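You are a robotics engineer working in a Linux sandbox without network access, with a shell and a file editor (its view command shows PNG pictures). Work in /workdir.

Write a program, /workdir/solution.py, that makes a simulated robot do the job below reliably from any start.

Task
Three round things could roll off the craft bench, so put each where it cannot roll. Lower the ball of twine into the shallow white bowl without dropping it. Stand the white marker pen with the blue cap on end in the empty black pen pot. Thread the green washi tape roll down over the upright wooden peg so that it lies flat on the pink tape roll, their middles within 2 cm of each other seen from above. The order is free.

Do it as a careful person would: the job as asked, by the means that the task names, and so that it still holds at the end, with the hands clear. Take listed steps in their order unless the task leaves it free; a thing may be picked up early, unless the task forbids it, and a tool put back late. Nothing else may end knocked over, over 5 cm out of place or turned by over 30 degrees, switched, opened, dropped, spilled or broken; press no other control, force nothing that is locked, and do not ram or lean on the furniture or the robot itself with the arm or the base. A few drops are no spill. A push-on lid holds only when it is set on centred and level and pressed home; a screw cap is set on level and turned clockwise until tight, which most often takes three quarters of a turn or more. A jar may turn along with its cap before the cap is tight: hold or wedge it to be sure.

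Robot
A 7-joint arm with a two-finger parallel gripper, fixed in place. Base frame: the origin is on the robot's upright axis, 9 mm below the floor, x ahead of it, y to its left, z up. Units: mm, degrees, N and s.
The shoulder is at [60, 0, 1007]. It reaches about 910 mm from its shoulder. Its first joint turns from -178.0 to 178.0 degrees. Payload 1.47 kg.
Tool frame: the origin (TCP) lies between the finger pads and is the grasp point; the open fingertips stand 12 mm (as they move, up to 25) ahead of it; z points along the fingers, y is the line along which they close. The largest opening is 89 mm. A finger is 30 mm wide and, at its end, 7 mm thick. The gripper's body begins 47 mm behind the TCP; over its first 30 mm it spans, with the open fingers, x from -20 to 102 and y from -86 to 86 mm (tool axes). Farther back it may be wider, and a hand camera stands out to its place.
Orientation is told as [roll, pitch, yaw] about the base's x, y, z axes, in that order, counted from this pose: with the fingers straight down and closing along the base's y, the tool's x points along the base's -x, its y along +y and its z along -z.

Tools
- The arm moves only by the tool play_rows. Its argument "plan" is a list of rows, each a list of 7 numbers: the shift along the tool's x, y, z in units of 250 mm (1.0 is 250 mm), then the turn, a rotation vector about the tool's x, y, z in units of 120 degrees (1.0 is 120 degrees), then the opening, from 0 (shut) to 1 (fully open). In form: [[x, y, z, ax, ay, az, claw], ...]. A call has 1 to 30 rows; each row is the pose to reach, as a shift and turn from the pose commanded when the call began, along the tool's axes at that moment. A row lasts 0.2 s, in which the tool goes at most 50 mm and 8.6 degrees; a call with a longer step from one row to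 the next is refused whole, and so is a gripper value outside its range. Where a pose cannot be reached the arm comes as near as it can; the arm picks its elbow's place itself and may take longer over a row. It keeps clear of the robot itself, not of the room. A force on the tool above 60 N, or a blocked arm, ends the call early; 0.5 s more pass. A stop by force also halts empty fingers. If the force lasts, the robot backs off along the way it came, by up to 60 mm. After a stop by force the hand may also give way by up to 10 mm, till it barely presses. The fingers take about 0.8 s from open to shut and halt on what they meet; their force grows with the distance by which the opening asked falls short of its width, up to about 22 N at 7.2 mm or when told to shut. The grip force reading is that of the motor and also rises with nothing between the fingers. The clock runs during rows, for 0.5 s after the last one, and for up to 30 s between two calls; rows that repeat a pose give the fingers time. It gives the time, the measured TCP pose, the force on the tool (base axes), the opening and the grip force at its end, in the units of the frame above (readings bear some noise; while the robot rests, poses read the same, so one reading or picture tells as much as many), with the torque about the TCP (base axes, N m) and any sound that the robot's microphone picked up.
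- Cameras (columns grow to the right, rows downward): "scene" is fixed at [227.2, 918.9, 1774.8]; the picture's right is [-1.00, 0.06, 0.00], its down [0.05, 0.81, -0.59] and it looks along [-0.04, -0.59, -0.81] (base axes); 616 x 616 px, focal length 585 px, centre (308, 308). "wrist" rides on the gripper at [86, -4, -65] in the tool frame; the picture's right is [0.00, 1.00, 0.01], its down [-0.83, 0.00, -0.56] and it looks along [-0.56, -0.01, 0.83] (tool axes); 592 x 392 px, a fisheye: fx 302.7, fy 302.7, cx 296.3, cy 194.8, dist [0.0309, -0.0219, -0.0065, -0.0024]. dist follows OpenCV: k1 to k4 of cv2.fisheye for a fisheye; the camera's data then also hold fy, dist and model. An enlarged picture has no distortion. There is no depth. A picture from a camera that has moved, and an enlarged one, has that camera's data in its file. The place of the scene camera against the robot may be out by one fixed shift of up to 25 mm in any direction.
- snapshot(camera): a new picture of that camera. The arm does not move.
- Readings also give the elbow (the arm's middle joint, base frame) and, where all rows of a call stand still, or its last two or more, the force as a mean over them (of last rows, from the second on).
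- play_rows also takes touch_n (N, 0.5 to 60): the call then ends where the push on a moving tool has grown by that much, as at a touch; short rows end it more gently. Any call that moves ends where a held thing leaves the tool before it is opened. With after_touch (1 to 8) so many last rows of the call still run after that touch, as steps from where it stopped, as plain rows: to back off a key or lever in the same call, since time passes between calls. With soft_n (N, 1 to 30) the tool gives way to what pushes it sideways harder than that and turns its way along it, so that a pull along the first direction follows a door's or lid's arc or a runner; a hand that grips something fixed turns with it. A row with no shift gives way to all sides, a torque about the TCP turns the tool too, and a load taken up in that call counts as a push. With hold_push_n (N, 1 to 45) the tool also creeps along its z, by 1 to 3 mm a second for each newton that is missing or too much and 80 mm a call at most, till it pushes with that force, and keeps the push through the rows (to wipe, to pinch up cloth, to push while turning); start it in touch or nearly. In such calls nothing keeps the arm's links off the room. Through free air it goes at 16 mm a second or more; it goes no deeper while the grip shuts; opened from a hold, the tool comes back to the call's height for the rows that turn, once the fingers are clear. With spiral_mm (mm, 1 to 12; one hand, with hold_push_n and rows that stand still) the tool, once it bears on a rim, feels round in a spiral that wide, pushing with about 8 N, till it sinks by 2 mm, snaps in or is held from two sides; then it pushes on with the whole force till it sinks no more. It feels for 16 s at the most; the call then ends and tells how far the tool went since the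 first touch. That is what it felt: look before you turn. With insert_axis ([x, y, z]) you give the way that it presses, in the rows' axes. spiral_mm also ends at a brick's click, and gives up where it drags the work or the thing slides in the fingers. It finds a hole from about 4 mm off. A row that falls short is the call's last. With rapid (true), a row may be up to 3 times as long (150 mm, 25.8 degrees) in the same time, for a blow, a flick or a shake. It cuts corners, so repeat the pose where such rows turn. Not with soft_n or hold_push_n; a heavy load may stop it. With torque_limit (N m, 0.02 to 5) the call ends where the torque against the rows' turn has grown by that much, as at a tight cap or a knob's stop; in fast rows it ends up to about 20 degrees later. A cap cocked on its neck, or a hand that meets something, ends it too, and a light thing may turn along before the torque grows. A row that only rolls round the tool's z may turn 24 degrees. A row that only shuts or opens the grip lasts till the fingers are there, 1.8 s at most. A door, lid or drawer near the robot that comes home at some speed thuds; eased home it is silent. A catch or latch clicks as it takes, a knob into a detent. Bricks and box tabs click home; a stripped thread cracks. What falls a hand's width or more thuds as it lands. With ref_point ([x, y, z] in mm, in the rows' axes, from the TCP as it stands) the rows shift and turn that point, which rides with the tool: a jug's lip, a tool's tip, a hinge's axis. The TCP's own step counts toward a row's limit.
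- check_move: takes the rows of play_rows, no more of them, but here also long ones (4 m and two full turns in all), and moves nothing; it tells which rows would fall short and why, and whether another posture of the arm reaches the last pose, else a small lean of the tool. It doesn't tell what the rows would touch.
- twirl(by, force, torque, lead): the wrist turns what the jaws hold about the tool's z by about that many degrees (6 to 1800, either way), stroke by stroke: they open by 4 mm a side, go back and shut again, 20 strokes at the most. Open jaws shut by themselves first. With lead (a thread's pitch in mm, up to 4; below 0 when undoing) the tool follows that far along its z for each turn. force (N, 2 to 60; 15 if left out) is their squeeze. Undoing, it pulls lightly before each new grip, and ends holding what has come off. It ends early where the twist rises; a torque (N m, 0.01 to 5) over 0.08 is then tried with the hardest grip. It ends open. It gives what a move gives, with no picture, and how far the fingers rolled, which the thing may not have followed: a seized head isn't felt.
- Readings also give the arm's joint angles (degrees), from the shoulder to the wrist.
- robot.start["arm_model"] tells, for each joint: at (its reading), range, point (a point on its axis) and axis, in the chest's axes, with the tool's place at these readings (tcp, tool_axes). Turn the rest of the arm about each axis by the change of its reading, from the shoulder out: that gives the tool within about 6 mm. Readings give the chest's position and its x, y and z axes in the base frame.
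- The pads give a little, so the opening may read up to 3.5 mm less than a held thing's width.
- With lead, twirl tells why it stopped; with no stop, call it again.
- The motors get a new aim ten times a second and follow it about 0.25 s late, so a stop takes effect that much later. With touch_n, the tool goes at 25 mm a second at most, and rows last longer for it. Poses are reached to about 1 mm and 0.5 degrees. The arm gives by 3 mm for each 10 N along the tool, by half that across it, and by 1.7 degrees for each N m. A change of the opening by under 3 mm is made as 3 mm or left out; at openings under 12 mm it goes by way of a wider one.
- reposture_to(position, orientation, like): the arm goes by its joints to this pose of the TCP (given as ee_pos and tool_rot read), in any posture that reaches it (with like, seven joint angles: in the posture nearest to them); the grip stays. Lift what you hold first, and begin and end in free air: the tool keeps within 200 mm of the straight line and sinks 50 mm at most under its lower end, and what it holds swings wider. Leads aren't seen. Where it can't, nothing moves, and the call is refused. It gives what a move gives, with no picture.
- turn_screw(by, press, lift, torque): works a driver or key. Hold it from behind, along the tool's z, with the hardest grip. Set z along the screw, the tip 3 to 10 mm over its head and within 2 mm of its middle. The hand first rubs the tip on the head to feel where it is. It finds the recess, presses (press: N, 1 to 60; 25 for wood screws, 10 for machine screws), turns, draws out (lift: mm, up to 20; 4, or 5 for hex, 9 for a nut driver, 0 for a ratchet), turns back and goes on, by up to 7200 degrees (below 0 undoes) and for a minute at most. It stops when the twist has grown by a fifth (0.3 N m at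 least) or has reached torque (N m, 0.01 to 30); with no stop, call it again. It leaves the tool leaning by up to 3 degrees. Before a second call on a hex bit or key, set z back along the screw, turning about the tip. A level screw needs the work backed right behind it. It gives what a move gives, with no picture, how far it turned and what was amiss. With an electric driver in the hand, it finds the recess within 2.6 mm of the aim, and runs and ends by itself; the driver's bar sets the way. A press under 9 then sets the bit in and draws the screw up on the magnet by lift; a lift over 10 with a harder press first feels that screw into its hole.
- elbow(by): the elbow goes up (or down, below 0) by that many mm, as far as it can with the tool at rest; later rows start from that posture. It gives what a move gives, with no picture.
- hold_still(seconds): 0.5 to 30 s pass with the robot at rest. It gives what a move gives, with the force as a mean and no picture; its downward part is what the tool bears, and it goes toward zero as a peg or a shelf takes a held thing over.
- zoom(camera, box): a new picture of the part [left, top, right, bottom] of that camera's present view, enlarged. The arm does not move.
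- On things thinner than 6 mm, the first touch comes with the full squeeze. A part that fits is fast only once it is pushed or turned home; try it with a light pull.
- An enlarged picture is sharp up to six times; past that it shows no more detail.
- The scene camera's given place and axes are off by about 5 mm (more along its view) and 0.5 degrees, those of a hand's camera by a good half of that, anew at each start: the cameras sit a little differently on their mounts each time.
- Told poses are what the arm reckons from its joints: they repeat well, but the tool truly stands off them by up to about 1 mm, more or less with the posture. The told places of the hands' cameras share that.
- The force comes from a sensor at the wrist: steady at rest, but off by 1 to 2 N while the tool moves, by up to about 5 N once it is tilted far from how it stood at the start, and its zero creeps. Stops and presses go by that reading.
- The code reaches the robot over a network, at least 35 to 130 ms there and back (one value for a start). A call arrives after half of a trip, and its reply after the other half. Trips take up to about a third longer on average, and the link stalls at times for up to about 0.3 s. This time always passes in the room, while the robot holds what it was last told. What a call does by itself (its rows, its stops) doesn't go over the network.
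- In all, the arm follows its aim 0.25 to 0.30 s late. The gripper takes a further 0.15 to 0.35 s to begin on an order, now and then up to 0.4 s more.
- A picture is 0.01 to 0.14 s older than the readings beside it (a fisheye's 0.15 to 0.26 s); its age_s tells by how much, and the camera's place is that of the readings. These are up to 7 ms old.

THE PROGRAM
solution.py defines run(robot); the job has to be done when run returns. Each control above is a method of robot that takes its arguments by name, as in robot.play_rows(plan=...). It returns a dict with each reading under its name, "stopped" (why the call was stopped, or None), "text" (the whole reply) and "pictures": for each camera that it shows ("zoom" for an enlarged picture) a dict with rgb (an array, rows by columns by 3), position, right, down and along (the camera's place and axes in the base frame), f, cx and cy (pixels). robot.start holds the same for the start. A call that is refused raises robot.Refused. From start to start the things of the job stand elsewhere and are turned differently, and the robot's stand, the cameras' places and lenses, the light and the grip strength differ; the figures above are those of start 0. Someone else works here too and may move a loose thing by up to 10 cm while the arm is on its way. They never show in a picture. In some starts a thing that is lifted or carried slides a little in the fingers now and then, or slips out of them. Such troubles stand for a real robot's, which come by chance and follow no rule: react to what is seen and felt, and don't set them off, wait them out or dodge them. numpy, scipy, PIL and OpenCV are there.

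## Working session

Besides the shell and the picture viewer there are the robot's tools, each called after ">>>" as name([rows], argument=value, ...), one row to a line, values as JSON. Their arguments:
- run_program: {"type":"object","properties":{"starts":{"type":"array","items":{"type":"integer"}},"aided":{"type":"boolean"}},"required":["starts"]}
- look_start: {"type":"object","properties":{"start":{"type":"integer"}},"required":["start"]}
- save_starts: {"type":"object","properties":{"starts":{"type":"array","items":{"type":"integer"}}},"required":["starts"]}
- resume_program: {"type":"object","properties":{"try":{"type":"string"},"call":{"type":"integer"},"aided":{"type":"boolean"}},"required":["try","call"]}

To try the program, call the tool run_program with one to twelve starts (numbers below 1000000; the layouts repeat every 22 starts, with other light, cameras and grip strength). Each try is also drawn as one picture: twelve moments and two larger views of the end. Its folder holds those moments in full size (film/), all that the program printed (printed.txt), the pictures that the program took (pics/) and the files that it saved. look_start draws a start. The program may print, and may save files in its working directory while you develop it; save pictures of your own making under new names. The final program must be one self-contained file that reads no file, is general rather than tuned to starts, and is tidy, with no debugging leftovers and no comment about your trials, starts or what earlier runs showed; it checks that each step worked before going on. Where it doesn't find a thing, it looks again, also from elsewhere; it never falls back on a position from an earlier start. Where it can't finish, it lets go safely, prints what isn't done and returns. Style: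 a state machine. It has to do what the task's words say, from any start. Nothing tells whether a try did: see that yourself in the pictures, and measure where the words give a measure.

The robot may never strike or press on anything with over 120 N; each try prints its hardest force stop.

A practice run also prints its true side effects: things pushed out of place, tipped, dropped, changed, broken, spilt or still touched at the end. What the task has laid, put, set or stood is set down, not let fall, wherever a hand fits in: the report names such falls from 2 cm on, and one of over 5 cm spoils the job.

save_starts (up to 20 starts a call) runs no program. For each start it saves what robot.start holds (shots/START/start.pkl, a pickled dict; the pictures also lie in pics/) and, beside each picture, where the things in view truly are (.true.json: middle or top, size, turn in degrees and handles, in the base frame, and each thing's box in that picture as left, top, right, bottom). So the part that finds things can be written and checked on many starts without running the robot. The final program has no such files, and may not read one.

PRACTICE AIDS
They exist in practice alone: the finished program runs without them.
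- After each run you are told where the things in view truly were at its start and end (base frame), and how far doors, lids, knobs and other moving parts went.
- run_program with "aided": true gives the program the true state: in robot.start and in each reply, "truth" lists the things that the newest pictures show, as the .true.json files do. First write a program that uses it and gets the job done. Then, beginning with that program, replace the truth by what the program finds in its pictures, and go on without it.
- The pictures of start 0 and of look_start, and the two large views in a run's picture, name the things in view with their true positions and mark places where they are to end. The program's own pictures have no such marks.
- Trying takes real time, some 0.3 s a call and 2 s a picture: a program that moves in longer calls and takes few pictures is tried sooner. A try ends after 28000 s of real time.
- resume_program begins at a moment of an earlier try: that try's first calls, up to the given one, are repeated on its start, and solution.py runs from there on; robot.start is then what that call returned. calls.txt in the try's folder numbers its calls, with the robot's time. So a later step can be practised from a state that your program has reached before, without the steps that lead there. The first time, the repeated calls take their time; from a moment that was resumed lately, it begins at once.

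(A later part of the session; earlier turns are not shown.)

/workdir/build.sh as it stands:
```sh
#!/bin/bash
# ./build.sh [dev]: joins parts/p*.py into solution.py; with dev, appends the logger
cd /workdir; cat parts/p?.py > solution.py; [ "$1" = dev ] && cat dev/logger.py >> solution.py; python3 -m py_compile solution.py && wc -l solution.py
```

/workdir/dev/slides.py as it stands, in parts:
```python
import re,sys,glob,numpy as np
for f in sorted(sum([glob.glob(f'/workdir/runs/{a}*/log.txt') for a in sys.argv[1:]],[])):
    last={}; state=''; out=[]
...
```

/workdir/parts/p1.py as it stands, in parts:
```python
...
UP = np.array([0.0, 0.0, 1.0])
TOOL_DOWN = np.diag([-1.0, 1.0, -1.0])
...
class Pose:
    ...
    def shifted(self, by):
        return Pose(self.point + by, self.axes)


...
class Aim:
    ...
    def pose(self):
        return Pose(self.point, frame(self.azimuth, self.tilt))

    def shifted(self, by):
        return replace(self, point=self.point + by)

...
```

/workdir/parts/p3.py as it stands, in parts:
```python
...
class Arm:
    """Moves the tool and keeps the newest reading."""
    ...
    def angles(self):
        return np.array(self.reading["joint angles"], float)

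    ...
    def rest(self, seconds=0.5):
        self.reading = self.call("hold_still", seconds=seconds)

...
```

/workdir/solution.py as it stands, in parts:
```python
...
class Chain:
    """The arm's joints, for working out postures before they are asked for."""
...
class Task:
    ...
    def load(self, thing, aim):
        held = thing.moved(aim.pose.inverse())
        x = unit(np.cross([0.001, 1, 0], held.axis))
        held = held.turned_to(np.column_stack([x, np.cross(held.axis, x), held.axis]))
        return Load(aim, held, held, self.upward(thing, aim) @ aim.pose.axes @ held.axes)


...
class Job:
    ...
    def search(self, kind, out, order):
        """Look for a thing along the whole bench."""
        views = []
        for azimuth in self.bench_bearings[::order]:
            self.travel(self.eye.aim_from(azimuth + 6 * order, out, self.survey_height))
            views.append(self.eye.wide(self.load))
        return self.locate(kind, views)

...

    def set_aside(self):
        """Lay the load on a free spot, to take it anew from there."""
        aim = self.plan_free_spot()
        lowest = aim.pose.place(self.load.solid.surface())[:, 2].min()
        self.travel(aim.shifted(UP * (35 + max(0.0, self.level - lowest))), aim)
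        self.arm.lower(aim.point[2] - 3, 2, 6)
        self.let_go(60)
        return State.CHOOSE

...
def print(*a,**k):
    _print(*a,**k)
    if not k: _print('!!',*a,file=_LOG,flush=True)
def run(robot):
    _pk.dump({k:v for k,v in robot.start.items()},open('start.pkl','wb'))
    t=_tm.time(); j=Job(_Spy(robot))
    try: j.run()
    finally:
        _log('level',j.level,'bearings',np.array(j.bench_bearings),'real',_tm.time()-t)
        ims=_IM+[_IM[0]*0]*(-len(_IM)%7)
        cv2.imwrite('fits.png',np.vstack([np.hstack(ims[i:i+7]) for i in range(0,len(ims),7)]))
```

>>> run_program(starts=[8,6,17], aided=true)

```text
start 8: the program ran to its end; ended at 228 s after 159 calls; force stops 0; side effects: none; picture: runs/012_start8/film.png
truly, at the start (base frame, mm): ball of twine middle [415.0, 342.0, 881.0], turned 69.0 degrees; bead dish middle [489.0, 113.0, 864.0], turned -118.0 degrees; marker pen middle [330.0, 297.0, 854.0], turned -44.0 degrees; pen pot middle [230.0, 414.0, 897.0], turned 50.0 degrees; washi tape roll middle [498.0, 372.0, 853.0], turned 34.0 degrees; washi tape roll middle [308.0, 557.0, 867.0], turned 176.0 degrees
truly, at the end (base frame, mm): ball of twine middle [487.0, 112.0, 888.0], turned 40.0 degrees; bead dish middle [488.0, 113.0, 864.0], turned -118.0 degrees; marker pen middle [330.0, 297.0, 854.0], turned -44.0 degrees; pen pot middle [230.0, 414.0, 897.0], turned 50.0 degrees; washi tape roll middle [500.0, 373.0, 853.0], turned 34.0 degrees; washi tape roll middle [308.0, 557.0, 867.0], turned 176.0 degrees; end of the washi roll middle [623.0, 367.0, 853.0], turned -44.0 degrees; washi tape roll middle [628.0, 395.0, 853.0], turned -44.0 degrees; blue blending brush middle [682.0, 266.0, 887.0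], turned -76.0 degrees; damask stencil middle [507.0, 605.0, 845.0], turned -60.0 degrees; washi tape strip middle [731.0, 437.0, 864.0], turned -43.0 degrees; tape peg stand middle [309.0, 553.0, 915.0], turned -38.0 degrees; acrylic stamping block middle [734.0, 472.0, 854.0], turned -52.0 degrees; green blending brush middle [769.0, 364.0, 887.0], turned -68.0 degrees; washi tape strip middle [765.0, 463.0, 864.0], turned -61.0 degrees; bone folder middle [659.0, 611.0, 848.0], turned -91.0 degrees
truly, parts that move: blue ink pad lid turns from 0 (shut) to 178 (open) degrees: -0 at the start, -0 to -0 on the way, -0 at the end; red ink pad lid turns from 0 (shut) to 178 (open) degrees: -0 at the start, -0 to -0 on the way, -0 at the end
CARRY: reposture_to was refused: it found no way there; nothing moved
CARRY: reposture_to was refused: it found no way there; nothing moved
CARRY: reposture_to was refused: it found no way there; nothing moved
CARRY: reposture_to was refused: it found no way there; nothing moved
CARRY: reposture_to was refused: it found no way there; nothing moved
CARRY: reposture_to was refused: it found no way there; nothing moved
CARRY: reposture_to was refused: it found no way there; nothing moved
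ball of twine: in its place
green tape roll: NOT DONE
marker pen: NOT DONE

start 6: the program ran to its end; ended at 285 s after 210 calls; force stops 0; side effects: none; picture: runs/012_start6/film.png
truly, at the start (base frame, mm): ball of twine middle [476.0, 325.0, 865.0], turned -36.0 degrees; bead dish middle [525.0, 204.0, 849.0], turned 164.0 degrees; marker pen middle [236.0, 555.0, 841.0], turned -17.0 degrees; pen pot middle [57.0, 743.0, 884.0], turned -91.0 degrees; washi tape roll middle [408.0, 510.0, 839.0], turned -160.0 degrees; washi tape roll middle [324.0, 607.0, 851.0], turned -2.0 degrees; tape peg stand middle [321.0, 612.0, 892.0], turned -27.0 degrees
truly, at the end (base frame, mm): ball of twine middle [522.0, 202.0, 872.0], turned -57.0 degrees; bead dish middle [524.0, 203.0, 849.0], turned 164.0 degrees; marker pen middle [56.0, 741.0, 908.0], turned 56.0 degrees; pen pot middle [57.0, 743.0, 884.0], turned -91.0 degrees; washi tape roll middle [322.0, 611.0, 867.0], turned -148.0 degrees; washi tape roll middle [324.0, 608.0, 851.0], turned -2.0 degrees; blue blending brush middle [710.0, 377.0, 873.0], turned -31.0 degrees; end of the washi roll middle [633.0, 453.0, 839.0], turned -39.0 degrees
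truly, parts that move: blue ink pad lid turns from 0 (shut) to 178 (open) degrees: -0 at the start, -0 to -0 on the way, -0 at the end; red ink pad lid turns from 0 (shut) to 178 (open) degrees: -0 at the start, -0 to -0 on the way, -0 at the end
APPROACH: the ball of twine is no longer where it was
CARRY: reposture_to was refused: it found no way there; nothing moved
CARRY: reposture_to was refused: it found no way there; nothing moved
CARRY: reposture_to was refused: it found no way there; nothing moved
ball of twine: in its place
green tape roll: in its place
marker pen: in its place

start 17: the program ran to its end; ended at 277 s after 188 calls; force stops 0; side effects: marker blue is still touched; picture: runs/012_start17/film.png
truly, at the start (base frame, mm): ball of twine middle [384.0, 380.0, 874.0], turned -40.0 degrees; bead dish middle [797.0, 72.0, 856.0], turned 86.0 degrees; marker pen middle [207.0, 520.0, 845.0], turned -168.0 degrees; pen pot middle [24.0, 730.0, 886.0], turned -20.0 degrees; washi tape roll middle [534.0, 337.0, 844.0], turned 44.0 degrees; washi tape roll middle [328.0, 627.0, 857.0], turned 154.0 degrees
truly, at the end (base frame, mm): ball of twine middle [797.0, 71.0, 881.0], turned -90.0 degrees; bead dish middle [797.0, 71.0, 856.0], turned 86.0 degrees; marker pen middle [-136.0, 632.0, 1028.0], turned 128.0 degrees; pen pot middle [24.0, 730.0, 886.0], turned -20.0 degrees; washi tape roll middle [329.0, 622.0, 873.0], turned 75.0 degrees; washi tape roll middle [328.0, 627.0, 857.0], turned 154.0 degrees
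truly, parts that move: folded card front turns from 0 (shut) to 180 (open) degrees: 31 at the start, 31 to 31 on the way, 31 at the end; blue ink pad lid turns from 0 (shut) to 178 (open) degrees: -0 at the start, -0 to -0 on the way, -0 at the end; red ink pad lid turns from 0 (shut) to 178 (open) degrees: -0 at the start, -0 to -0 on the way, -0 at the end
APPROACH: the ball of twine is no longer where it was
CARRY: reposture_to was refused: it found no way there; nothing moved
CARRY: reposture_to was refused: it found no way there; nothing moved
CARRY: reposture_to was refused: it found no way there; nothing moved
CARRY: reposture_to was refused: it found no way there; nothing moved
CARRY: reposture_to was refused: it found no way there; nothing moved
CARRY: reposture_to was refused: it found no way there; nothing moved
FINISH: play_rows was refused: row 1 steps farther than a row can; nothing moved
ball of twine: in its place
green tape roll: in its place
marker pen: NOT DONE
```

```bash
cd /workdir && for r in 012_start8 012_start6 012_start17; do echo "#### $r"; grep -A3 "REFUSED" runs/$r/log.txt | sed -E 's/  +/ /g' | grep "REFUSED\|hold" | cut -c1-190; done; grep -h "repo" runs/012_start6/log.txt | sed -E 's/  +/ /g; s/ F .*q/ q/' | cut -c1-120 | head -40
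```

```text
#### 012_start8
85 REFUSED reposture_to position=[ 346.1 453.2 1036.8] orientation=[ 0. 46. -69.2] like=[ 43.9 -1.8 0. 118.9 53.5 55.4 -96. ]
86 hold t120 [492.7 367.8 903.3] F [-0.2 0.2 -0.1] op 46.0 q [ 42 10 -1 140 0 -17 0] 
87 REFUSED reposture_to position=[ 310. 516.4 1102.1] orientation=[ -16.5 40.3 -154.5] like=[ 66.9 -8.1 -0.8 121.5 -24.7 26.9 52.5]
88 hold t123 [492.7 367.8 903.3] F [-0.3 0. -0.1] op 46.0 q [ 42 10 -1 140 0 -17 0] 
89 REFUSED reposture_to position=[ 370.6 466.4 1076.8] orientation=[ 0. 46. -54.2] like=[ 39.5 9.7 0. 97.8 47.9 75.4 -100.4]
90 hold t125 [492.7 367.8 903.3] F [ 0. 0.1 -0.3] op 46.0 q [ 42 10 -1 140 0 -17 0] 
121 REFUSED reposture_to position=[ 201.8 654.3 1132. ] orientation=[ -41.5 24.5 -146.7] like=[78.7 9.1 -4.5 98. 34.1 33. 9.5]
122 hold t170 [492.8 369.7 944. ] F [0.2 0.1 0. ] op 46.0 q [ 60 14 -4 116 110 -22 -89] 
123 REFUSED reposture_to position=[ 254.1 593.3 1068.6] orientation=[ -33. 34.2 -146.2] like=[ 74.1 2.2 -2.1 117.6 28.8 16.7 3.4]
124 hold t173 [492.8 369.7 944. ] F [0.4 0. 0.1] op 46.0 q [ 60 14 -4 116 110 -22 -89] 
125 REFUSED reposture_to position=[ 391.3 485.1 1037.9] orientation=[ 0. 45.9 -39.2] like=[ 38.8 25.8 0. 80.2 44.7 87.3 -109.7]
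126 hold t175 [492.8 369.7 944. ] F [ 0.4 0.1 -0.2] op 46.0 q [ 60 14 -4 116 110 -22 -89] 
156 REFUSED reposture_to position=[ 345.9 453.1 1037.6] orientation=[ 0. 45.9 -69.2] like=[ 43.9 -1.8 0. 118.9 53.3 55.5 -95.8]
#### 012_start6
144 REFUSED reposture_to position=[ 56.9 620.8 1128.3] orientation=[ -0. 66.4 -89.7] like=[ 90.4 -1.7 0. 128.6 0.3 -13.4 -0.3]
145 hold t189 [181. 572.8 893.1] F [-0.2 1. 0.5] op 18.0 q [ 83 30 3 89 -26 68 -64] 
148 REFUSED reposture_to position=[ 25.7 624.8 1088.3] orientation=[ 0. 66.4 -104.7] like=[111.4 12.2 0. 111.5 81.8 -33.1 -63.9]
149 hold t194 [ -57.7 678.4 1164.6] F [ 0.3 0.3 -1. ] op 18.0 q [ 93 8 6 99 26 19 -64] 
150 REFUSED reposture_to position=[ 88. 624.9 1088.3] orientation=[ -0. 66.4 -74.7] like=[ 69.1 12.1 0. 111.7 -81.7 -33.1 63.8]
151 hold t197 [ -57.7 678.4 1164.6] F [ 0.4 0.2 -1.1] op 18.0 q [ 93 8 6 99 26 19 -64] 
#### 012_start17
144 REFUSED reposture_to position=[ 25.2 608. 1120. ] orientation=[ 0. 65.8 -87.2] like=[ 95.4 -3.2 0. 131.3 9.8 -14. -8.4]
145 hold t216 [154.7 506.1 899.3] F [-0.4 0.4 -1. ] op 20.4 q [ 84 9 3 119 -32 49 -83] 
147 REFUSED reposture_to position=[ -6.2 612. 1120. ] orientation=[ 0. 65.8 -102.2] like=[115.1 9.9 0. 105.7 95.9 -33.7 -79.7]
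148 hold t220 [ -46.7 652. 1107.7] F [-0.3 -0.8 0.6] op 20.4 q [ 93 5 7 113 28 7 -79] 
149 REFUSED reposture_to position=[ 56.5 612.2 1080. ] orientation=[ 0. 65.8 -72.2] like=[ 71.8 9.9 0. 116.3 -78.9 -33.1 60.2]
150 hold t223 [ -46.7 652. 1107.7] F [-0.3 -0.7 0.4] op 20.4 q [ 93 5 7 113 28 7 -79] 
182 REFUSED reposture_to position=[ -34.3 622.6 1079.6] orientation=[ 0. 66. -117.2] like=[120.7 27.1 0. 89.2 100.9 -52.1 -74.4]
183 hold t271 [ -71.1 694.5 1145. ] F [-0.1 -1.2 0.6] op 20.4 q [ 99 12 4 103 32 0 -78] 
184 REFUSED reposture_to position=[ 87.3 624.4 1079.6] orientation=[ 0. 66. -57.2] like=[ 65.2 25.6 0. 91.7 -100. -51.5 73.2]
185 hold t274 [ -71.1 694.5 1145. ] F [-0.1 -1. 0.4] op 20.4 q [ 99 12 4 103 32 0 -78] 
187 REFUSED reposture_to position=[ -59.8 641.5 1079.6] orientation=[ 0. 66. -132.2] like=[116.1 17.3 0. 97.3 -74.9 61.6 106.1]
188 REFUSED play_rows touch_n=5
1 repo like3 t3 [ 191.5 436.9 1186.8] miss [0.5 0. 0.1] q [ 70 -15 2 102 1 75 -1] 
4 repo like1 t6 [ 356.8 346.6 1186.7] miss [-0.6 0.8 0. ] q [ 48 -15 0 102 0 75 -1] 
7 repo like1 t10 [ 472.3 194. 1186.3] miss [-0. -0.9 -0.4] q [ 24 -15 0 102 0 76 -1] 
10 repo like0 t13 [ 515.6 11.8 1186.8] miss [-0.4 1.4 0.1] q [ 1 -15 0 102 0 76 0] 
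13 repo like2 t17 [ 358.8 345.2 1186.7] miss [ 1.4 -0.6 0. ] q [ 47 -15 1 101 0 76 -1] 
15 repo like4 t22 [ 3. 452.7 1187. ] miss [1. 0.3 0.3] q [ 93 -15 3 102 1 75 -1] 
18 repo like1 t32 [ 431. 243.8 1040.6] miss [ 0.7 -0.7 0.3] q [ 32 -20 0 130 0 51 -1] 
21 repo like0 t34 [ 493. 99.2 1040.4] miss [ 0.6 -0.4 0.1] q [ 12 -20 0 130 0 51 0] 
24 repo like1 t37 [ 472. 216.7 1040. ] miss [ 0.1 0.6 -0.3] q [ 27 -16 0 127 0 50 0] 
27 repo like2 t40 [ 377. 341.3 1040.4] miss [ 1.7 -0.6 0.1] q [ 45 -15 1 127 0 51 0] 
31 repo like4 t46 [474.5 325. 945.5] miss [-0.5 0.6 -0.2] q [ 41 9 -3 109 1 58 -21] ball[432 360 865 0]
35 repo like1 t51 [ 431.6 245.4 1040.1] miss [ 0.1 0.2 -0.2] q [ 32 -19 0 130 0 51 -1] 
38 repo like0 t54 [ 494. 100.4 1040.1] miss [ 0.3 0.2 -0.2] q [ 13 -19 0 130 0 51 0] 
41 repo like1 t58 [ 472.2 218.1 1040.4] miss [-0.5 0.7 0.1] q [ 26 -15 1 126 0 51 0] 
44 repo like2 t60 [ 375.3 343.5 1040.4] miss [-0.7 0.4 0.1] q [ 45 -15 1 126 0 51 0] 
48 repo like1 t64 [431.7 358.3 945.3] miss [ 0.8 -0.1 -0.6] q [ 43 7 0 111 0 57 0] 
59 repo like0 t78 [443.6 167.5 967.4] miss [ 0.4 -0.5 -0.2] q [ 23 -11 0 130 0 58 0] ball[445 168 956 0]tool[ 0.9 0.1 11
71 repo like1 t95 [ 431.1 245.5 1070.3] miss [-0.5 0.5 0. ] q [ 31 -20 1 125 0 56 0] 
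74 repo like1 t98 [ 493.4 99.5 1070.5] miss [-0.3 -0.5 0.2] q [ 12 -20 0 126 0 56 -1] 
77 repo like1 t101 [ 370.9 515.6 1039.8] miss [-1.2 0.7 -0.5] q [58 10 0 97 0 54 0] 
80 repo like2 t104 [ 223.7 579.3 1040. ] miss [ 1.3 -0.5 -0.3] q [72 10 2 97 0 54 0] 
83 repo like2 t108 [ 304.7 498.1 1040.2] miss [-0.7 1.3 -0.1] q [ 65 1 -1 108 0 52 0] 
86 repo like9 t111 [ 438.8 404.1 1039.7] miss [ 0.3 -0.6 -0.6] q [ 55 1 -8 109 0 52 0] 
90 repo like2 t116 [403.1 503.2 943.5] miss [-0.6 -0.2 -0.1] q [ 54 11 1 131 2 -8 -2] 
101 repo like3 t129 [ 275.7 514.1 1006.3] miss [-2.7 1. 0.8] q [ 65 -5 2 138 3 0 -2] roll[278 520 986 1]tool[-10.2 -0.1 
114 repo like5 t152 [ 225.5 580.7 1070.5] miss [-0.6 -0.4 0.2] q [69 10 4 92 -1 59 0] 
117 repo like1 t155 [ 376.4 514.7 1070.7] miss [ 0.9 -0.8 0.4] q [59 10 -1 92 0 59 0] 
120 repo like2 t158 [ 145. 666.7 1038.2] miss [ 1.5 -0.6 -0.4] q [81 24 1 79 -1 56 0] 
123 repo like2 t162 [ -19.7 667.7 1037.7] miss [ 2.2 0.2 -0.9] q [95 24 2 79 0 56 0] 
126 repo like3 t167 [ 142.6 513.4 1040.6] miss [-0.1 0. 0.3] q [ 83 -5 -2 116 0 51 0] 
129 repo like2 t169 [ 295.9 463.7 1040.2] miss [ 0.4 0.1 -0.1] q [ 64 -5 -1 116 0 51 0] 
133 repo like3 t175 [181.6 571. 946.1] miss [ 1. -0.1 0.5] q [ 84 27 2 85 -25 75 -67] 
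144 REFUSED reposture_to position=[ 56.9 620.8 1128.3] orientation=[ -0. 66.4 -89.7] like=[ 90.4 -1.7 0. 128.6 0.3 -13.4
!! CARRY: reposture_to was refused: it found no way there; nothing moved
147 repo like5 t192 [ -58.6 678.7 1164.7] miss [-0.3 -0.3 -0.1] q [ 93 9 6 99 26 19 -64] pen[ -42 698 1109 76]tool[-44.6
148 REFUSED reposture_to position=[ 25.7 624.8 1088.3] orientation=[ 0. 66.4 -104.7] like=[111.4 12.2 0. 111.5 81.8 -33.
!! CARRY: reposture_to was refused: it found no way there; nothing moved
150 REFUSED reposture_to position=[ 88. 624.9 1088.3] orientation=[ -0. 66.4 -74.7] like=[ 69.1 12.1 0. 111.7 -81.7 -33.
!! CARRY: reposture_to was refused: it found no way there; nothing moved
152 repo like2 t199 [180.3 573.4 936.1] miss [-0.6 0.5 -0.1] q [ 85 27 1 85 -24 73 -67] pen[236 556 915 0]tool[-45.2 -0.
```

```bash
cd /workdir && cat parts/p1.py parts/p2.py parts/p3.py > solution.py && cat >> solution.py <<'E'
np.set_printoptions(precision=1,suppress=True,linewidth=250)
def run(robot):
    arm=Arm(robot)
    def go(q,like=True,dz=0):
        q=np.array(q,float); p=arm.chain.pose(q).shifted(UP*dz); q0=arm.angles
        path=np.array([arm.chain.pose(a).point for a in np.linspace(q0,q,21)])
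        info='sag %.0f bulge %.0f'%(min(path[0,2],path[-1,2])-path[:,2].min(), np.linalg.norm(path-np.linspace(path[0],path[-1],21),axis=1).max())
        e=Rotation.from_matrix(p.axes @ TOOL_DOWN).as_euler("xyz", degrees=True)
        try:
            t=arm.reading['time_s']
            arm.reading=robot.reposture_to(position=p.point.tolist(),orientation=e.tolist(),**({'like':q.tolist()} if like else {}))
            print('ok ',q0.astype(int),q.astype(int),like,arm.angles.astype(int),info,'%.1f'%(arm.reading['time_s']-t)); return True
        except robot.Refused as r:
            print('REF',q0.astype(int),q.astype(int),like,info); return False
    A=[83,30,3,89,-26,68,-64]; B=[90.4,-1.7,0,128.6,0.3,-13.4,-0.3]
    go([83,20,3,70,-26,90,-64]); go(A)
    if go(B): go(A)
    elif go(B,False): go(A)
    C=[93,8,6,99,26,19,-64]; D=[111.4,12.2,0,111.5,81.8,-33.1,-63.9]
    go(C)
    if go(D): go(C)
    elif go(D,False): go(C)
    for t in (.25,.5,.75,1): go(np.array(C)+t*(np.array(D)-C))
    go([50,-15,0,102,0,75,0])
    p=arm.chain.pose(np.array([50,-15,0,102,0,75,0.])).point
    print(arm.pose.point-p)
    for i in range(8): arm.rest(0.5); print(arm.reading['time_s'],arm.pose.point-p,arm.angles)
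    go([26,-15,0,102,0,75,0])
    p=arm.chain.pose(np.array([26,-15,0,102,0,75,0.])).point
    print(arm.pose.point-p)
    for i in range(8): arm.reading=robot.play_rows(plan=[[0]*6+[1]]); print(arm.reading['time_s'],arm.pose.point-p,arm.angles)
E
```

```text
(no output)
```

>>> run_program(starts=[6], aided=true)

```text
start 6: the program ran to its end; ended at 38 s after 29 calls; force stops 0; side effects: none; picture: runs/013_start6/film.png
truly, at the start (base frame, mm): ball of twine middle [476.0, 325.0, 865.0], turned -36.0 degrees; bead dish middle [525.0, 204.0, 849.0], turned 164.0 degrees; marker pen middle [236.0, 555.0, 841.0], turned -17.0 degrees; pen pot middle [57.0, 743.0, 884.0], turned -91.0 degrees; washi tape roll middle [408.0, 510.0, 839.0], turned -160.0 degrees; washi tape roll middle [324.0, 607.0, 851.0], turned -2.0 degrees; tape peg stand middle [321.0, 612.0, 892.0], turned -27.0 degrees
truly, at the end (base frame, mm): ball of twine middle [476.0, 325.0, 865.0], turned -36.0 degrees; bead dish middle [525.0, 204.0, 849.0], turned 164.0 degrees; marker pen middle [236.0, 555.0, 841.0], turned -17.0 degrees; pen pot middle [57.0, 743.0, 884.0], turned -91.0 degrees; washi tape roll middle [408.0, 510.0, 839.0], turned -160.0 degrees; washi tape roll middle [324.0, 607.0, 851.0], turned -2.0 degrees; blue blending brush middle [710.0, 377.0, 873.0], turned -31.0 degrees
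truly, parts that move: blue ink pad lid turns from 0 (shut) to 178 (open) degrees: -0 at the start, -0 to -0 on the way, -0 at the end; red ink pad lid turns from 0 (shut) to 178 (open) degrees: -0 at the start, -0 to -0 on the way, -0 at the end
 [ 79  20   8  69 -27  91 -63] [ 83  30   3  89 -26  68 -64] True [ 81  30   5  89 -27  68 -63] sag 0 bulge 13 1.2
ok  [ 81  30   5  89 -27  68 -63] [ 90  -1   0 128   0 -13   0] True [ 85  -1   4 128  -2 -13   2] sag 0 bulge 63 2.4
ok  [ 85  -1   4 128  -2 -13   2] [ 83  30   3  89 -26  68 -64] True [ 82  30   3  88 -26  68 -64] sag 0 bulge 59 2.4
ok  [ 82  30   3  88 -26  68 -64] [ 93   8   6  99  26  19 -64] True [ 88   8  10  99  24  18 -62] sag 0 bulge 57 1.8
ok  [ 88   8  10  99  24  18 -62] [111  12   0 111  81 -33 -63] True [107  12   4 111  80 -33 -63] sag 0 bulge 51 1.9
ok  [107  12   4 111  80 -33 -63] [ 93   8   6  99  26  19 -64] True [ 91   8   7  99  25  18 -63] sag 0 bulge 50 1.9
ok  [ 91   8   7  99  25  18 -63] [ 97   9   4 102  39   5 -63] True [ 91   9  11 102  36   5 -61] sag 0 bulge 3 1.2
ok  [ 91   9  11 102  36   5 -61] [102  10   3 105  53  -7 -63] True [101  10   4 105  52  -7 -62] sag 0 bulge 4 1.1
ok  [101  10   4 105  52  -7 -62] [106  11   1 108  67 -20 -63] True [106  11   2 107  69 -20 -65] sag 0 bulge 3 1.1
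ok  [106  11   2 107  69 -20 -65] [111  12   0 111  81 -33 -63] True [108  12   3 111  80 -33 -63] sag 0 bulge 3 1.0
ok  [108  12   3 111  80 -33 -63] [ 50 -15   0 102   0  75   0] True [ 49 -15   0 102   0  74   0] sag 0 bulge 164 2.9
[ 0.2 -0.5 -0.1]
21.6 [ 0.1  0.2 -0.2] [ 49.3 -15.1   0.6 102.2   0.2  74.8  -0.2]
22.6 [ 0.1  0.1 -0.1] [ 49.3 -15.1   0.5 102.2   0.2  74.8  -0.2]
23.7 [ 0.1  0.1 -0.2] [ 49.3 -15.1   0.5 102.2   0.2  74.8  -0.2]
24.8 [ 0.1  0.1 -0.2] [ 49.3 -15.1   0.5 102.2   0.2  74.8  -0.2]
25.9 [ 0.1  0.1 -0.1] [ 49.3 -15.1   0.5 102.2   0.2  74.8  -0.2]
26.9 [ 0.1  0.1 -0.2] [ 49.3 -15.1   0.5 102.2   0.2  74.8  -0.2]
28.0 [ 0.1  0.1 -0.2] [ 49.3 -15.1   0.5 102.2   0.2  74.8  -0.2]
29.1 [ 0.1  0.1 -0.2] [ 49.3 -15.1   0.5 102.2   0.2  74.8  -0.2]
ok  [ 49 -15   0 102   0  74   0] [ 26 -15   0 102   0  75   0] True [ 25 -15   0 102   0  75   0] sag 0 bulge 10 2.0
[-0.9  1.2 -0.2]
32.6 [ 0.  -0.1 -0.5] [ 25.  -15.1   0.8 102.1   0.3  75.    0. ]
33.4 [-0.2 -0.  -0.5] [ 25.  -15.1   0.8 102.1   0.3  75.    0. ]
34.2 [-0.1 -0.  -0.5] [ 25.  -15.1   0.8 102.1   0.3  75.    0. ]
35.0 [-0.2 -0.  -0.5] [ 25.  -15.1   0.8 102.1   0.3  75.    0. ]
35.8 [-0.1 -0.  -0.5] [ 25.  -15.1   0.8 102.1   0.3  75.    0. ]
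36.6 [-0.1 -0.  -0.5] [ 25.  -15.1   0.8 102.1   0.3  75.    0. ]
37.4 [-0.1 -0.  -0.5] [ 25.  -15.1   0.8 102.1   0.3  75.    0. ]
38.1 [-0.1 -0.  -0.5] [ 25.  -15.1   0.8 102.1   0.3  75.    0. ]
```

```bash
cd /workdir && ./build.sh && cat > dev/ref.py <<'E'
import sys,re,pickle,glob; sys.path.insert(0,'/workdir')
from solution import *
np.set_printoptions(precision=0,suppress=True,linewidth=250)
for f in sorted(sum([glob.glob(f'/workdir/runs/{a}*/log.txt') for a in sys.argv[1:]],[])):
    ch=Chain(pickle.load(open(f.replace('log.txt','start.pkl'),'rb'))); q=None; state=''
    for l in open(f):
        if l.startswith('=='): state=' '.join(l.split()[1:3])
        m=re.search(r' q \[([^\]]*)\]',l); r=re.search(r'like=\[([^\]]*)\]',l)
        if (r or m and 'repo' in l) and state.split()[0] in('carry','set_aside'):
            b=np.array((r or m).group(1).split(),float)
            ps=[ch.pose(a) for a in np.linspace(q,b,21)]
            ups=np.array([p.axes[2] for p in ps]); ang=lambda u:np.degrees(np.arccos(np.clip(ups@u,-1,1)))
            t0,t1=ang(ups[0]),ang(ups[-1])
            path=np.array([p.point for p in ps])
            print(f.split('/')[-2],state,'REF' if r else 'ok ',q,b,'end %.0f max0 %.0f max1 %.0f maxmin %.0f excess %.0f'%(t0[-1],t0.max(),t1.max(),np.minimum(t0,t1).max(),(t0+t1).max()-t0[-1]),'sag %.0f bulge %.0f'%(min(path[0,2],path[-1,2])-path[:,2].min(), np.linalg.norm(path-np.linspace(path[0],path[-1],21),axis=1).max()))
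        if m: q=np.array(m.group(1).split(),float)
E
python3 dev/ref.py 011 012
```

```text
1420 solution.py
011_start13 carry ball ok  [ 26.  26.  -1. 110.   0.  39.   0.] [ 19.  23.   0. 104.  -2.  49.  36.] end 2 max0 2 max1 2 maxmin 1 excess 0 sag 0 bulge 2
011_start13 set_aside green ok  [58. 55.  2. 66. -2. 46.  1.] [50. 35.  0. 82.  0. 39.  0.] end 11 max0 11 max1 11 maxmin 5 excess 0 sag 0 bulge 7
011_start13 set_aside green ok  [50. 35.  0. 82.  0. 39.  0.] [44. 37. -1. 98.  1. 32.  0.] end 11 max0 11 max1 11 maxmin 5 excess 0 sag 0 bulge 7
011_start13 carry green ok  [ 30.  40.   1. 117. -44. -26.  21.] [ 57.   2.  -3. 144.  -5. -12.   4.] end 1 max0 2 max1 3 maxmin 2 excess 5 sag 0 bulge 26
011_start13 set_aside green ok  [ 54.  19.   0. 122.  -4.  -7.   3.] [ 28.  34.   1. 116. -57. -23.  34.] end 1 max0 3 max1 3 maxmin 3 excess 5 sag 0 bulge 23
011_start13 carry green ok  [ 80.  31. -27. 115.  66. -10. -36.] [ 64.  10.   0. 126. -81.  28. 110.] end 0 max0 19 max1 19 maxmin 19 excess 38 sag 14 bulge 86
011_start13 carry marker ok  [35. 46.  1. 78. 14. 74. 34.] [ 50.  15.   2. 118.   7.  18.  17.] end 50 max0 50 max1 50 maxmin 25 excess 0 sag 0 bulge 23
011_start13 carry marker ok  [ 50.  15.   2. 118.   7.  18.  17.] [ 70.  -8.   0. 158.   2. -36.  -1.] end 42 max0 42 max1 42 maxmin 21 excess 0 sag 0 bulge 23
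011_start14 carry ball ok  [ 13.  35.   1.  90.   2.  52. -61.] [ 5. 25.  0. 90.  0. 61.  0.] end 2 max0 2 max1 2 maxmin 1 excess 0 sag 0 bulge 4
011_start14 carry green ok  [ 52.  21.   0. 149.  34. -38.  -7.] [ 63.  -7.  -1. 155.   1. -14.   0.] end 1 max0 3 max1 3 maxmin 3 excess 5 sag 0 bulge 25
011_start14 carry marker ok  [ 34.   4.   1. 123.  26.  62.  60.] [ 69.  -8.   3. 140.  51.   7.  10.] end 56 max0 56 max1 56 maxmin 29 excess 3 sag 0 bulge 35
011_start14 set_aside marker ok  [ 69.  -8.   4. 140.  50.   7.  10.] [ 57.  -4.  -2. 133.  39.  31.  33.] end 25 max0 25 max1 25 maxmin 13 excess 0 sag 0 bulge 7
011_start14 set_aside marker ok  [ 57.  -4.  -2. 133.  39.  31.  33.] [ 36.   8.   0. 125.  28.  55.  56.] end 33 max0 33 max1 33 maxmin 16 excess 0 sag 0 bulge 10
011_start14 carry marker ok  [ 35.   9.   1. 125.  28.  55.  57.] [ 37.   4.  -2. 135. -26.  -3.  41.] end 66 max0 66 max1 66 maxmin 33 excess 1 sag 3 bulge 63
011_start14 set_aside marker ok  [ 37.   4.  -2. 135. -26.  -3.  41.] [ 34.   8.   3. 125.  27.  55.  57.] end 65 max0 65 max1 65 maxmin 33 excess 1 sag 4 bulge 61
011_start14 carry marker ok  [ 35.   4.   1. 122.  26.  62.  60.] [ 73.  17.   2. 108.  65. -10.  11.] end 68 max0 68 max1 68 maxmin 34 excess 2 sag 0 bulge 59
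011_start14 set_aside marker ok  [ 73.  17.   2. 108.  65. -10.  11.] [ 38.   4.  -1. 122.  26.  62.  60.] end 68 max0 68 max1 68 maxmin 34 excess 2 sag 0 bulge 58
011_start14 carry marker ok  [ 34.   4.   2. 122.  26.  62.  60.] [ 70.  -8.   3. 140.  49.   7.  11.] end 56 max0 56 max1 56 maxmin 28 excess 2 sag 0 bulge 34
011_start14 carry marker ok  [ 70.  -8.   3. 140.  50.   6.  10.] [ 87.  12.   3. 106.  -1.  57.  69.] end 39 max0 39 max1 39 maxmin 22 excess 5 sag 0 bulge 55
011_start14 carry marker ok  [ 87.  12.   3. 106.  -1.  57.  69.] [108.  41.   0.  71. -52. 108. 127.] end 63 max0 63 max1 63 maxmin 34 excess 9 sag 19 bulge 39
011_start17 carry ball ok  [ 50.   0.  -1. 132.   0.  31.   0.] [ 5. 23.  0. 88.  0. 51.  0.] end 1 max0 1 max1 1 maxmin 0 excess 0 sag 0 bulge 58
011_start17 carry green ok  [ 35.  12.   0. 139.  -1. -18.   1.] [ 57.  -3.  10. 135.   5.   1.  -4.] end 0 max0 0 max1 0 maxmin 0 excess 0 sag 0 bulge 26
011_start17 set_aside marker ok  [ 68.   6.  11. 117. -30.  50. -94.] [ 80.   9.   0. 120. -31.  44. -92.] end 0 max0 0 max1 0 maxmin 0 excess 0 sag 0 bulge 1
011_start17 carry marker ok  [ 76.   9.   2. 121. -32.  44. -92.] [ 93.  14.   6. 106.  28.  -4. -78.] end 80 max0 80 max1 80 maxmin 39 excess 2 sag 0 bulge 55
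011_start17 carry marker ok  [ 93.  14.   6. 106.  28.  -4. -78.] [103.  11.   4. 101. -23.  28.  13.] end 32 max0 32 max1 32 maxmin 16 excess 1 sag 0 bulge 34
011_start17 set_aside marker ok  [103.  11.   4. 101. -23.  28.  13.] [ 80.   9.   0. 120. -31.  44. -92.] end 65 max0 65 max1 65 maxmin 38 excess 13 sag 0 bulge 36
011_start17 carry marker ok  [ 76.   5.   3. 118. -30.  49. -95.] [  65.   14.    5.   95.   70.   61. -100.] end 90 max0 90 max1 90 maxmin 43 excess 1 sag 1 bulge 62
011_start19 carry ball ok  [ 28.  16.  -1. 107.   0.  53.   0.] [15. 20.  0. 90. -1. 66. 35.] end 2 max0 2 max1 2 maxmin 1 excess 0 sag 0 bulge 6
011_start19 carry green ok  [ 65.   9.   1. 147.   0. -23.   0.] [ 62.  -4.   0. 136.   0.   1.   0.] end 0 max0 0 max1 0 maxmin 0 excess 0 sag 0 bulge 7
011_start19 carry marker ok  [ 53.  48.   3.  47. -26.  88. -79.] [ 59.  17.   5.  85. -14.  41. -39.] end 53 max0 53 max1 53 maxmin 27 excess 1 sag 0 bulge 23
011_start19 carry marker ok  [ 59.  17.   5.  85. -14.  41. -39.] [ 71.  -6.  -1. 126.   2.  -6.  -2.] end 52 max0 52 max1 52 maxmin 26 excess 1 sag 0 bulge 24
011_start6 carry ball ok  [ 31.  15.   1. 101.   2.  61. -41.] [ 23. -11.   0. 130.   0.  58.   0.] end 1 max0 1 max1 1 maxmin 0 excess 0 sag 0 bulge 10
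011_start6 carry green ok  [ 54.  19.   1. 131.   3. -16.  -3.] [ 61.  -5.   6. 138.   2.   0.  -1.] end 1 max0 1 max1 1 maxmin 1 excess 0 sag 0 bulge 10
011_start6 carry marker ok  [ 83.  28.   4.  86. -26.  73. -66.] [ 93.   9.   6.  98.  26.  19. -64.] end 76 max0 76 max1 76 maxmin 37 excess 0 sag 0 bulge 59
011_start6 set_aside marker ok  [ 93.   9.   6.  98.  26.  19. -64.] [ 85.  27.   1.  86. -25.  73. -67.] end 76 max0 76 max1 76 maxmin 37 excess 0 sag 0 bulge 58
011_start6 carry marker ok  [ 83.  30.   4.  88. -26.  69. -64.] [104.   6.   0. 110. -84.  40. 104.] end 89 max0 89 max1 91 maxmin 59 excess 30 sag 0 bulge 44
011_start8 carry ball ok  [ 46.   2.  -2. 115.   0.  58.   0.] [ 14. -24.   0. 138.   0.  63.   0.] end 2 max0 2 max1 2 maxmin 1 excess 0 sag 0 bulge 24
011_start8 set_aside green ok  [ 38.  10.   1. 140.   0. -17.   0.] [ 38.  10.   1. 140.   0. -17.   0.] end 0 max0 0 max1 0 maxmin 0 excess 0 sag 0 bulge 0
011_start8 set_aside green ok  [ 61.  14.  -5. 116. 110. -22. -87.] [ 57.  16.   0. 126.  80. -23. -55.] end 0 max0 1 max1 0 maxmin 0 excess 1 sag 0 bulge 6
011_start8 set_aside green ok  [  28.   12.   -3.  109. -125.  -26.  107.] [ 22.  16.   0. 127. -76. -22.  52.] end 0 max0 1 max1 2 maxmin 1 excess 3 sag 0 bulge 16
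011_start8 set_aside green ok  [ 42.   5.  -1. 139.   4. -10.  -3.] [ 40.  10.   0. 140.   2. -16.  -1.] end 0 max0 0 max1 0 maxmin 0 excess 0 sag 0 bulge 1
011_start8 carry marker ok  [ 31. -12.   0. 116.  14.  80.  73.] [ 74. -28.   3. 140.  53.   7.   9.] end 71 max0 71 max1 71 maxmin 37 excess 4 sag 0 bulge 66
012_start17 carry ball ok  [ 53.   7.   1. 121.   0.  34.   0.] [ 5. 24.  0. 88.  0. 51.  0.] end 1 max0 1 max1 1 maxmin 0 excess 0 sag 0 bulge 63
012_start17 carry green ok  [ 37.  13.  -2. 139.  -3. -18.   3.] [ 55.  -3.  11. 135.   1.   1.  -1.] end 1 max0 1 max1 1 maxmin 1 excess 0 sag 0 bulge 25
012_start17 carry marker REF [ 84.   9.   3. 119. -32.  49. -83.] [ 95.  -3.   0. 131.  10. -14.  -8.] end 90 max0 90 max1 90 maxmin 50 excess 14 sag 0 bulge 59
012_start17 carry marker ok  [ 84.   9.   3. 119. -32.  49. -83.] [ 93.   5.   7. 113.  29.   7. -79.] end 73 max0 73 max1 73 maxmin 35 excess 1 sag 0 bulge 50
012_start17 carry marker REF [ 93.   5.   7. 113.  29.   7. -79.] [115.  10.   0. 106.  96. -34. -80.] end 42 max0 42 max1 42 maxmin 22 excess 5 sag 0 bulge 49
012_start17 carry marker REF [ 93.   5.   7. 113.  28.   7. -79.] [ 72.  10.   0. 116. -79. -33.  60.] end 43 max0 43 max1 43 maxmin 25 excess 7 sag 0 bulge 82
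012_start17 set_aside marker ok  [ 93.   5.   7. 113.  28.   7. -79.] [ 89.   9.  -2. 120. -31.  48. -83.] end 72 max0 72 max1 72 maxmin 35 excess 1 sag 0 bulge 48
012_start17 carry marker ok  [ 83.   6.   4. 117. -29.  53. -87.] [100.  12.   4. 103.  32.   0. -78.] end 81 max0 81 max1 81 maxmin 39 excess 1 sag 0 bulge 61
012_start17 carry marker REF [100.  12.   4. 103.  32.   0. -78.] [121.  27.   0.  89. 101. -52. -74.] end 41 max0 41 max1 41 maxmin 23 excess 7 sag 0 bulge 62
012_start17 carry marker REF [ 99.  12.   4. 103.  32.   0. -78.] [  65.   26.    0.   92. -100.  -52.   73.] end 41 max0 41 max1 41 maxmin 29 excess 20 sag 0 bulge 133
012_start17 carry marker ok  [ 99.  12.   4. 103.  32.   0. -78.] [107.  10.   3. 100. -21.  30.  13.] end 32 max0 32 max1 32 maxmin 16 excess 1 sag 0 bulge 32
012_start17 carry marker REF [107.  10.   3. 100. -21.  30.  13.] [116.  17.   0.  97. -75.  62. 106.] end 27 max0 27 max1 29 maxmin 13 excess 4 sag 23 bulge 36
012_start6 carry ball ok  [ 42.  10.   1. 115.   0.  51.   0.] [ 23. -11.   0. 130.   0.  58.   0.] end 1 max0 1 max1 1 maxmin 0 excess 0 sag 0 bulge 13
012_start6 carry green ok  [ 55.  19.   0. 131.   2. -16.  -1.] [ 65.  -5.   2. 138.   3.   0.  -2.] end 1 max0 1 max1 1 maxmin 1 excess 0 sag 0 bulge 9
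012_start6 carry marker REF [ 83.  30.   3.  89. -26.  68. -64.] [ 90.  -2.   0. 129.   0. -13.  -0.] end 89 max0 89 max1 89 maxmin 47 excess 9 sag 0 bulge 62
012_start6 carry marker ok  [ 83.  28.   4.  85. -26.  74. -66.] [ 93.   9.   6.  99.  26.  19. -64.] end 75 max0 75 max1 75 maxmin 36 excess 0 sag 0 bulge 58
012_start6 carry marker REF [ 93.   9.   6.  99.  26.  19. -64.] [111.  12.   0. 112.  82. -33. -64.] end 30 max0 30 max1 30 maxmin 16 excess 3 sag 0 bulge 50
012_start6 carry marker REF [ 93.   8.   6.  99.  26.  19. -64.] [ 69.  12.   0. 112. -82. -33.  64.] end 30 max0 30 max1 30 maxmin 20 excess 11 sag 0 bulge 100
012_start6 set_aside marker ok  [ 93.   8.   6.  99.  26.  19. -64.] [ 85.  27.   1.  85. -24.  73. -67.] end 75 max0 75 max1 75 maxmin 36 excess 0 sag 0 bulge 57
012_start6 carry marker ok  [ 83.  30.   3.  89. -27.  69. -64.] [104.   6.   0. 110. -84.  40. 104.] end 91 max0 91 max1 93 maxmin 59 excess 31 sag 0 bulge 45
012_start8 carry ball ok  [ 45.   2.  -1. 115.   0.  58.   0.] [ 14. -25.   0. 139.   0.  62.   0.] end 1 max0 1 max1 1 maxmin 1 excess 0 sag 0 bulge 24
012_start8 carry green REF [ 42.  10.  -1. 140.   0. -17.   0.] [ 44.  -2.   0. 119.  54.  55. -96.] end 1 max0 17 max1 16 maxmin 16 excess 33 sag 0 bulge 75
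012_start8 carry green REF [ 42.  10.  -1. 140.   0. -17.   0.] [ 67.  -8.  -1. 122. -25.  27.  52.] end 14 max0 14 max1 14 maxmin 7 excess 0 sag 0 bulge 35
012_start8 carry green REF [ 42.  10.  -1. 140.   0. -17.   0.] [  40.   10.    0.   98.   48.   75. -100.] end 1 max0 21 max1 20 maxmin 20 excess 39 sag 2 bulge 89
012_start8 set_aside green ok  [ 42.  10.  -1. 140.   0. -17.   0.] [ 42.  10.  -1. 140.   0. -17.   0.] end 0 max0 0 max1 0 maxmin 0 excess 0 sag 0 bulge 0
012_start8 carry green REF [ 60.  14.  -4. 116. 110. -22. -89.] [79.  9. -4. 98. 34. 33. 10.] end 40 max0 40 max1 40 maxmin 24 excess 12 sag 0 bulge 100
012_start8 carry green REF [ 60.  14.  -4. 116. 110. -22. -89.] [ 74.   2.  -2. 118.  29.  17.   3.] end 28 max0 28 max1 28 maxmin 17 excess 8 sag 0 bulge 74
012_start8 carry green REF [ 60.  14.  -4. 116. 110. -22. -89.] [  39.   26.    0.   80.   45.   87. -110.] end 1 max0 13 max1 14 maxmin 13 excess 27 sag 0 bulge 147
012_start8 set_aside green ok  [ 60.  14.  -4. 116. 110. -22. -89.] [ 57.  16.   0. 126.  79. -22. -55.] end 1 max0 1 max1 1 maxmin 0 excess 1 sag 0 bulge 6
012_start8 carry green REF [ 14.  16.  10. 127. -77. -20.  51.] [ 44.  -2.   0. 119.  53.  56. -96.] end 1 max0 27 max1 27 maxmin 27 excess 53 sag 0 bulge 152
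```

```bash
cd /workdir && grep -n "reposture" runs/012_start6/calls.txt | sed -n 30,36p; cat parts/p1.py parts/p2.py parts/p3.py > solution.py && python3 - <<'E'
import pickle
s=pickle.load(open('/workdir/runs/012_start6/start.pkl','rb'))
open('/workdir/solution.py','a').write("\nS0=%r\n"%{k:s[k] for k in('arm_model','chest position','chest axes')})
E
cat >> solution.py <<'E'
np.set_printoptions(precision=1,suppress=True,linewidth=250)
def run(robot):
    robot.start.update({k:v for k,v in S0.items() if k not in robot.start})
    arm=Arm(robot); arm.asked_opening=0
    def go(p,q,name):
        q0=arm.angles
        e=Rotation.from_matrix(p.axes @ TOOL_DOWN).as_euler("xyz", degrees=True)
        try:
            arm.reading=robot.reposture_to(position=p.point.tolist(),orientation=e.tolist(),like=list(map(float,q)))
            if name: print('ok ',name)
            return True
        except robot.Refused as r:
            print('REF',name or 'back'); return False
    print(arm.angles,arm.opening)
    P=arm.pose; Q=arm.angles
    for i in range(3):
        for s in (1,-1):
            if go(P.shifted(P.axes[:,i]*s*80),Q,f'{i} {s}'): go(P,Q,'')
    D=np.array([111.4,12.2,0,111.5,81.8,-33.1,-63.9])
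    for t in (1,.9,.8,.6,.4):
        q=Q+t*(D-Q)
        if go(arm.chain.pose(q),q,f'part {t}'): go(P,Q,'')
    for dz in (50,100,200):
        if go(arm.chain.pose(D).shifted(UP*dz),D,f'dz {dz}'): go(P,Q,'')
    for t in (.25,.5,.75,1):
        q=Q+t*(D-Q); go(arm.chain.pose(q),q,f'step {t}')
E
```

```text
126:126 166.8 s reposture_to
129:129 169.3 s reposture_to
133:133 175.3 s reposture_to
146:146 192.3 s reposture_to
149:149 199.4 s reposture_to
154:154 212.8 s reposture_to
157:157 215.9 s reposture_to
```

>>> resume_program(try="012_start6", call=147, aided=true)

```text
start 6: the program ran to its end; ended at 223 s after 26 calls; force stops 0; side effects: marker blue is still touched; picture: runs/014_start6/film.png
truly, at the start (base frame, mm): ball of twine middle [476.0, 325.0, 865.0], turned -36.0 degrees; bead dish middle [525.0, 204.0, 849.0], turned 164.0 degrees; marker pen middle [236.0, 555.0, 841.0], turned -17.0 degrees; pen pot middle [57.0, 743.0, 884.0], turned -91.0 degrees; washi tape roll middle [408.0, 510.0, 839.0], turned -160.0 degrees; washi tape roll middle [324.0, 607.0, 851.0], turned -2.0 degrees; tape peg stand middle [321.0, 612.0, 892.0], turned -27.0 degrees
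truly, at the end (base frame, mm): ball of twine middle [522.0, 202.0, 872.0], turned -57.0 degrees; bead dish middle [524.0, 203.0, 849.0], turned 164.0 degrees; marker pen middle [30.0, 645.0, 1031.0], turned -39.0 degrees; pen pot middle [57.0, 743.0, 884.0], turned -91.0 degrees; washi tape roll middle [322.0, 611.0, 867.0], turned -148.0 degrees; washi tape roll middle [324.0, 608.0, 851.0], turned -2.0 degrees; tape peg stand middle [321.0, 612.0, 892.0], turned -27.0 degrees; blue ink pad lid middle [230.0, 898.0, 868.0], turned to -0.0 degrees (shut 0.0, open 178.0); blue ink pad middle [232.0, 894.0, 860.0], turned 30.0 degrees; red ink pad lid middle [230.0, 893.0, 848.0], turned to -0.0 degrees (shut 0.0, open 178.0); red ink pad middle [230.0, 893.0, 838.0], turned 32.0 degrees
truly, parts that move: blue ink pad lid turns from 0 (shut) to 178 (open) degrees: -0 at the start, -0 to -0 on the way, -0 at the end; red ink pad lid turns from 0 (shut) to 178 (open) degrees: -0 at the start, -0 to -0 on the way, -0 at the end
[ 93.6   9.    6.   99.1  26.   20.  -63.8] 18.0
ok  0 1
ok  0 -1
ok  1 1
ok  1 -1
ok  2 1
ok  2 -1
REF part 1
REF part 0.9
REF part 0.8
ok  part 0.6
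ok  part 0.4
REF dz 50
REF dz 100
REF dz 200
ok  step 0.25
ok  step 0.5
ok  step 0.75
ok  step 1
```

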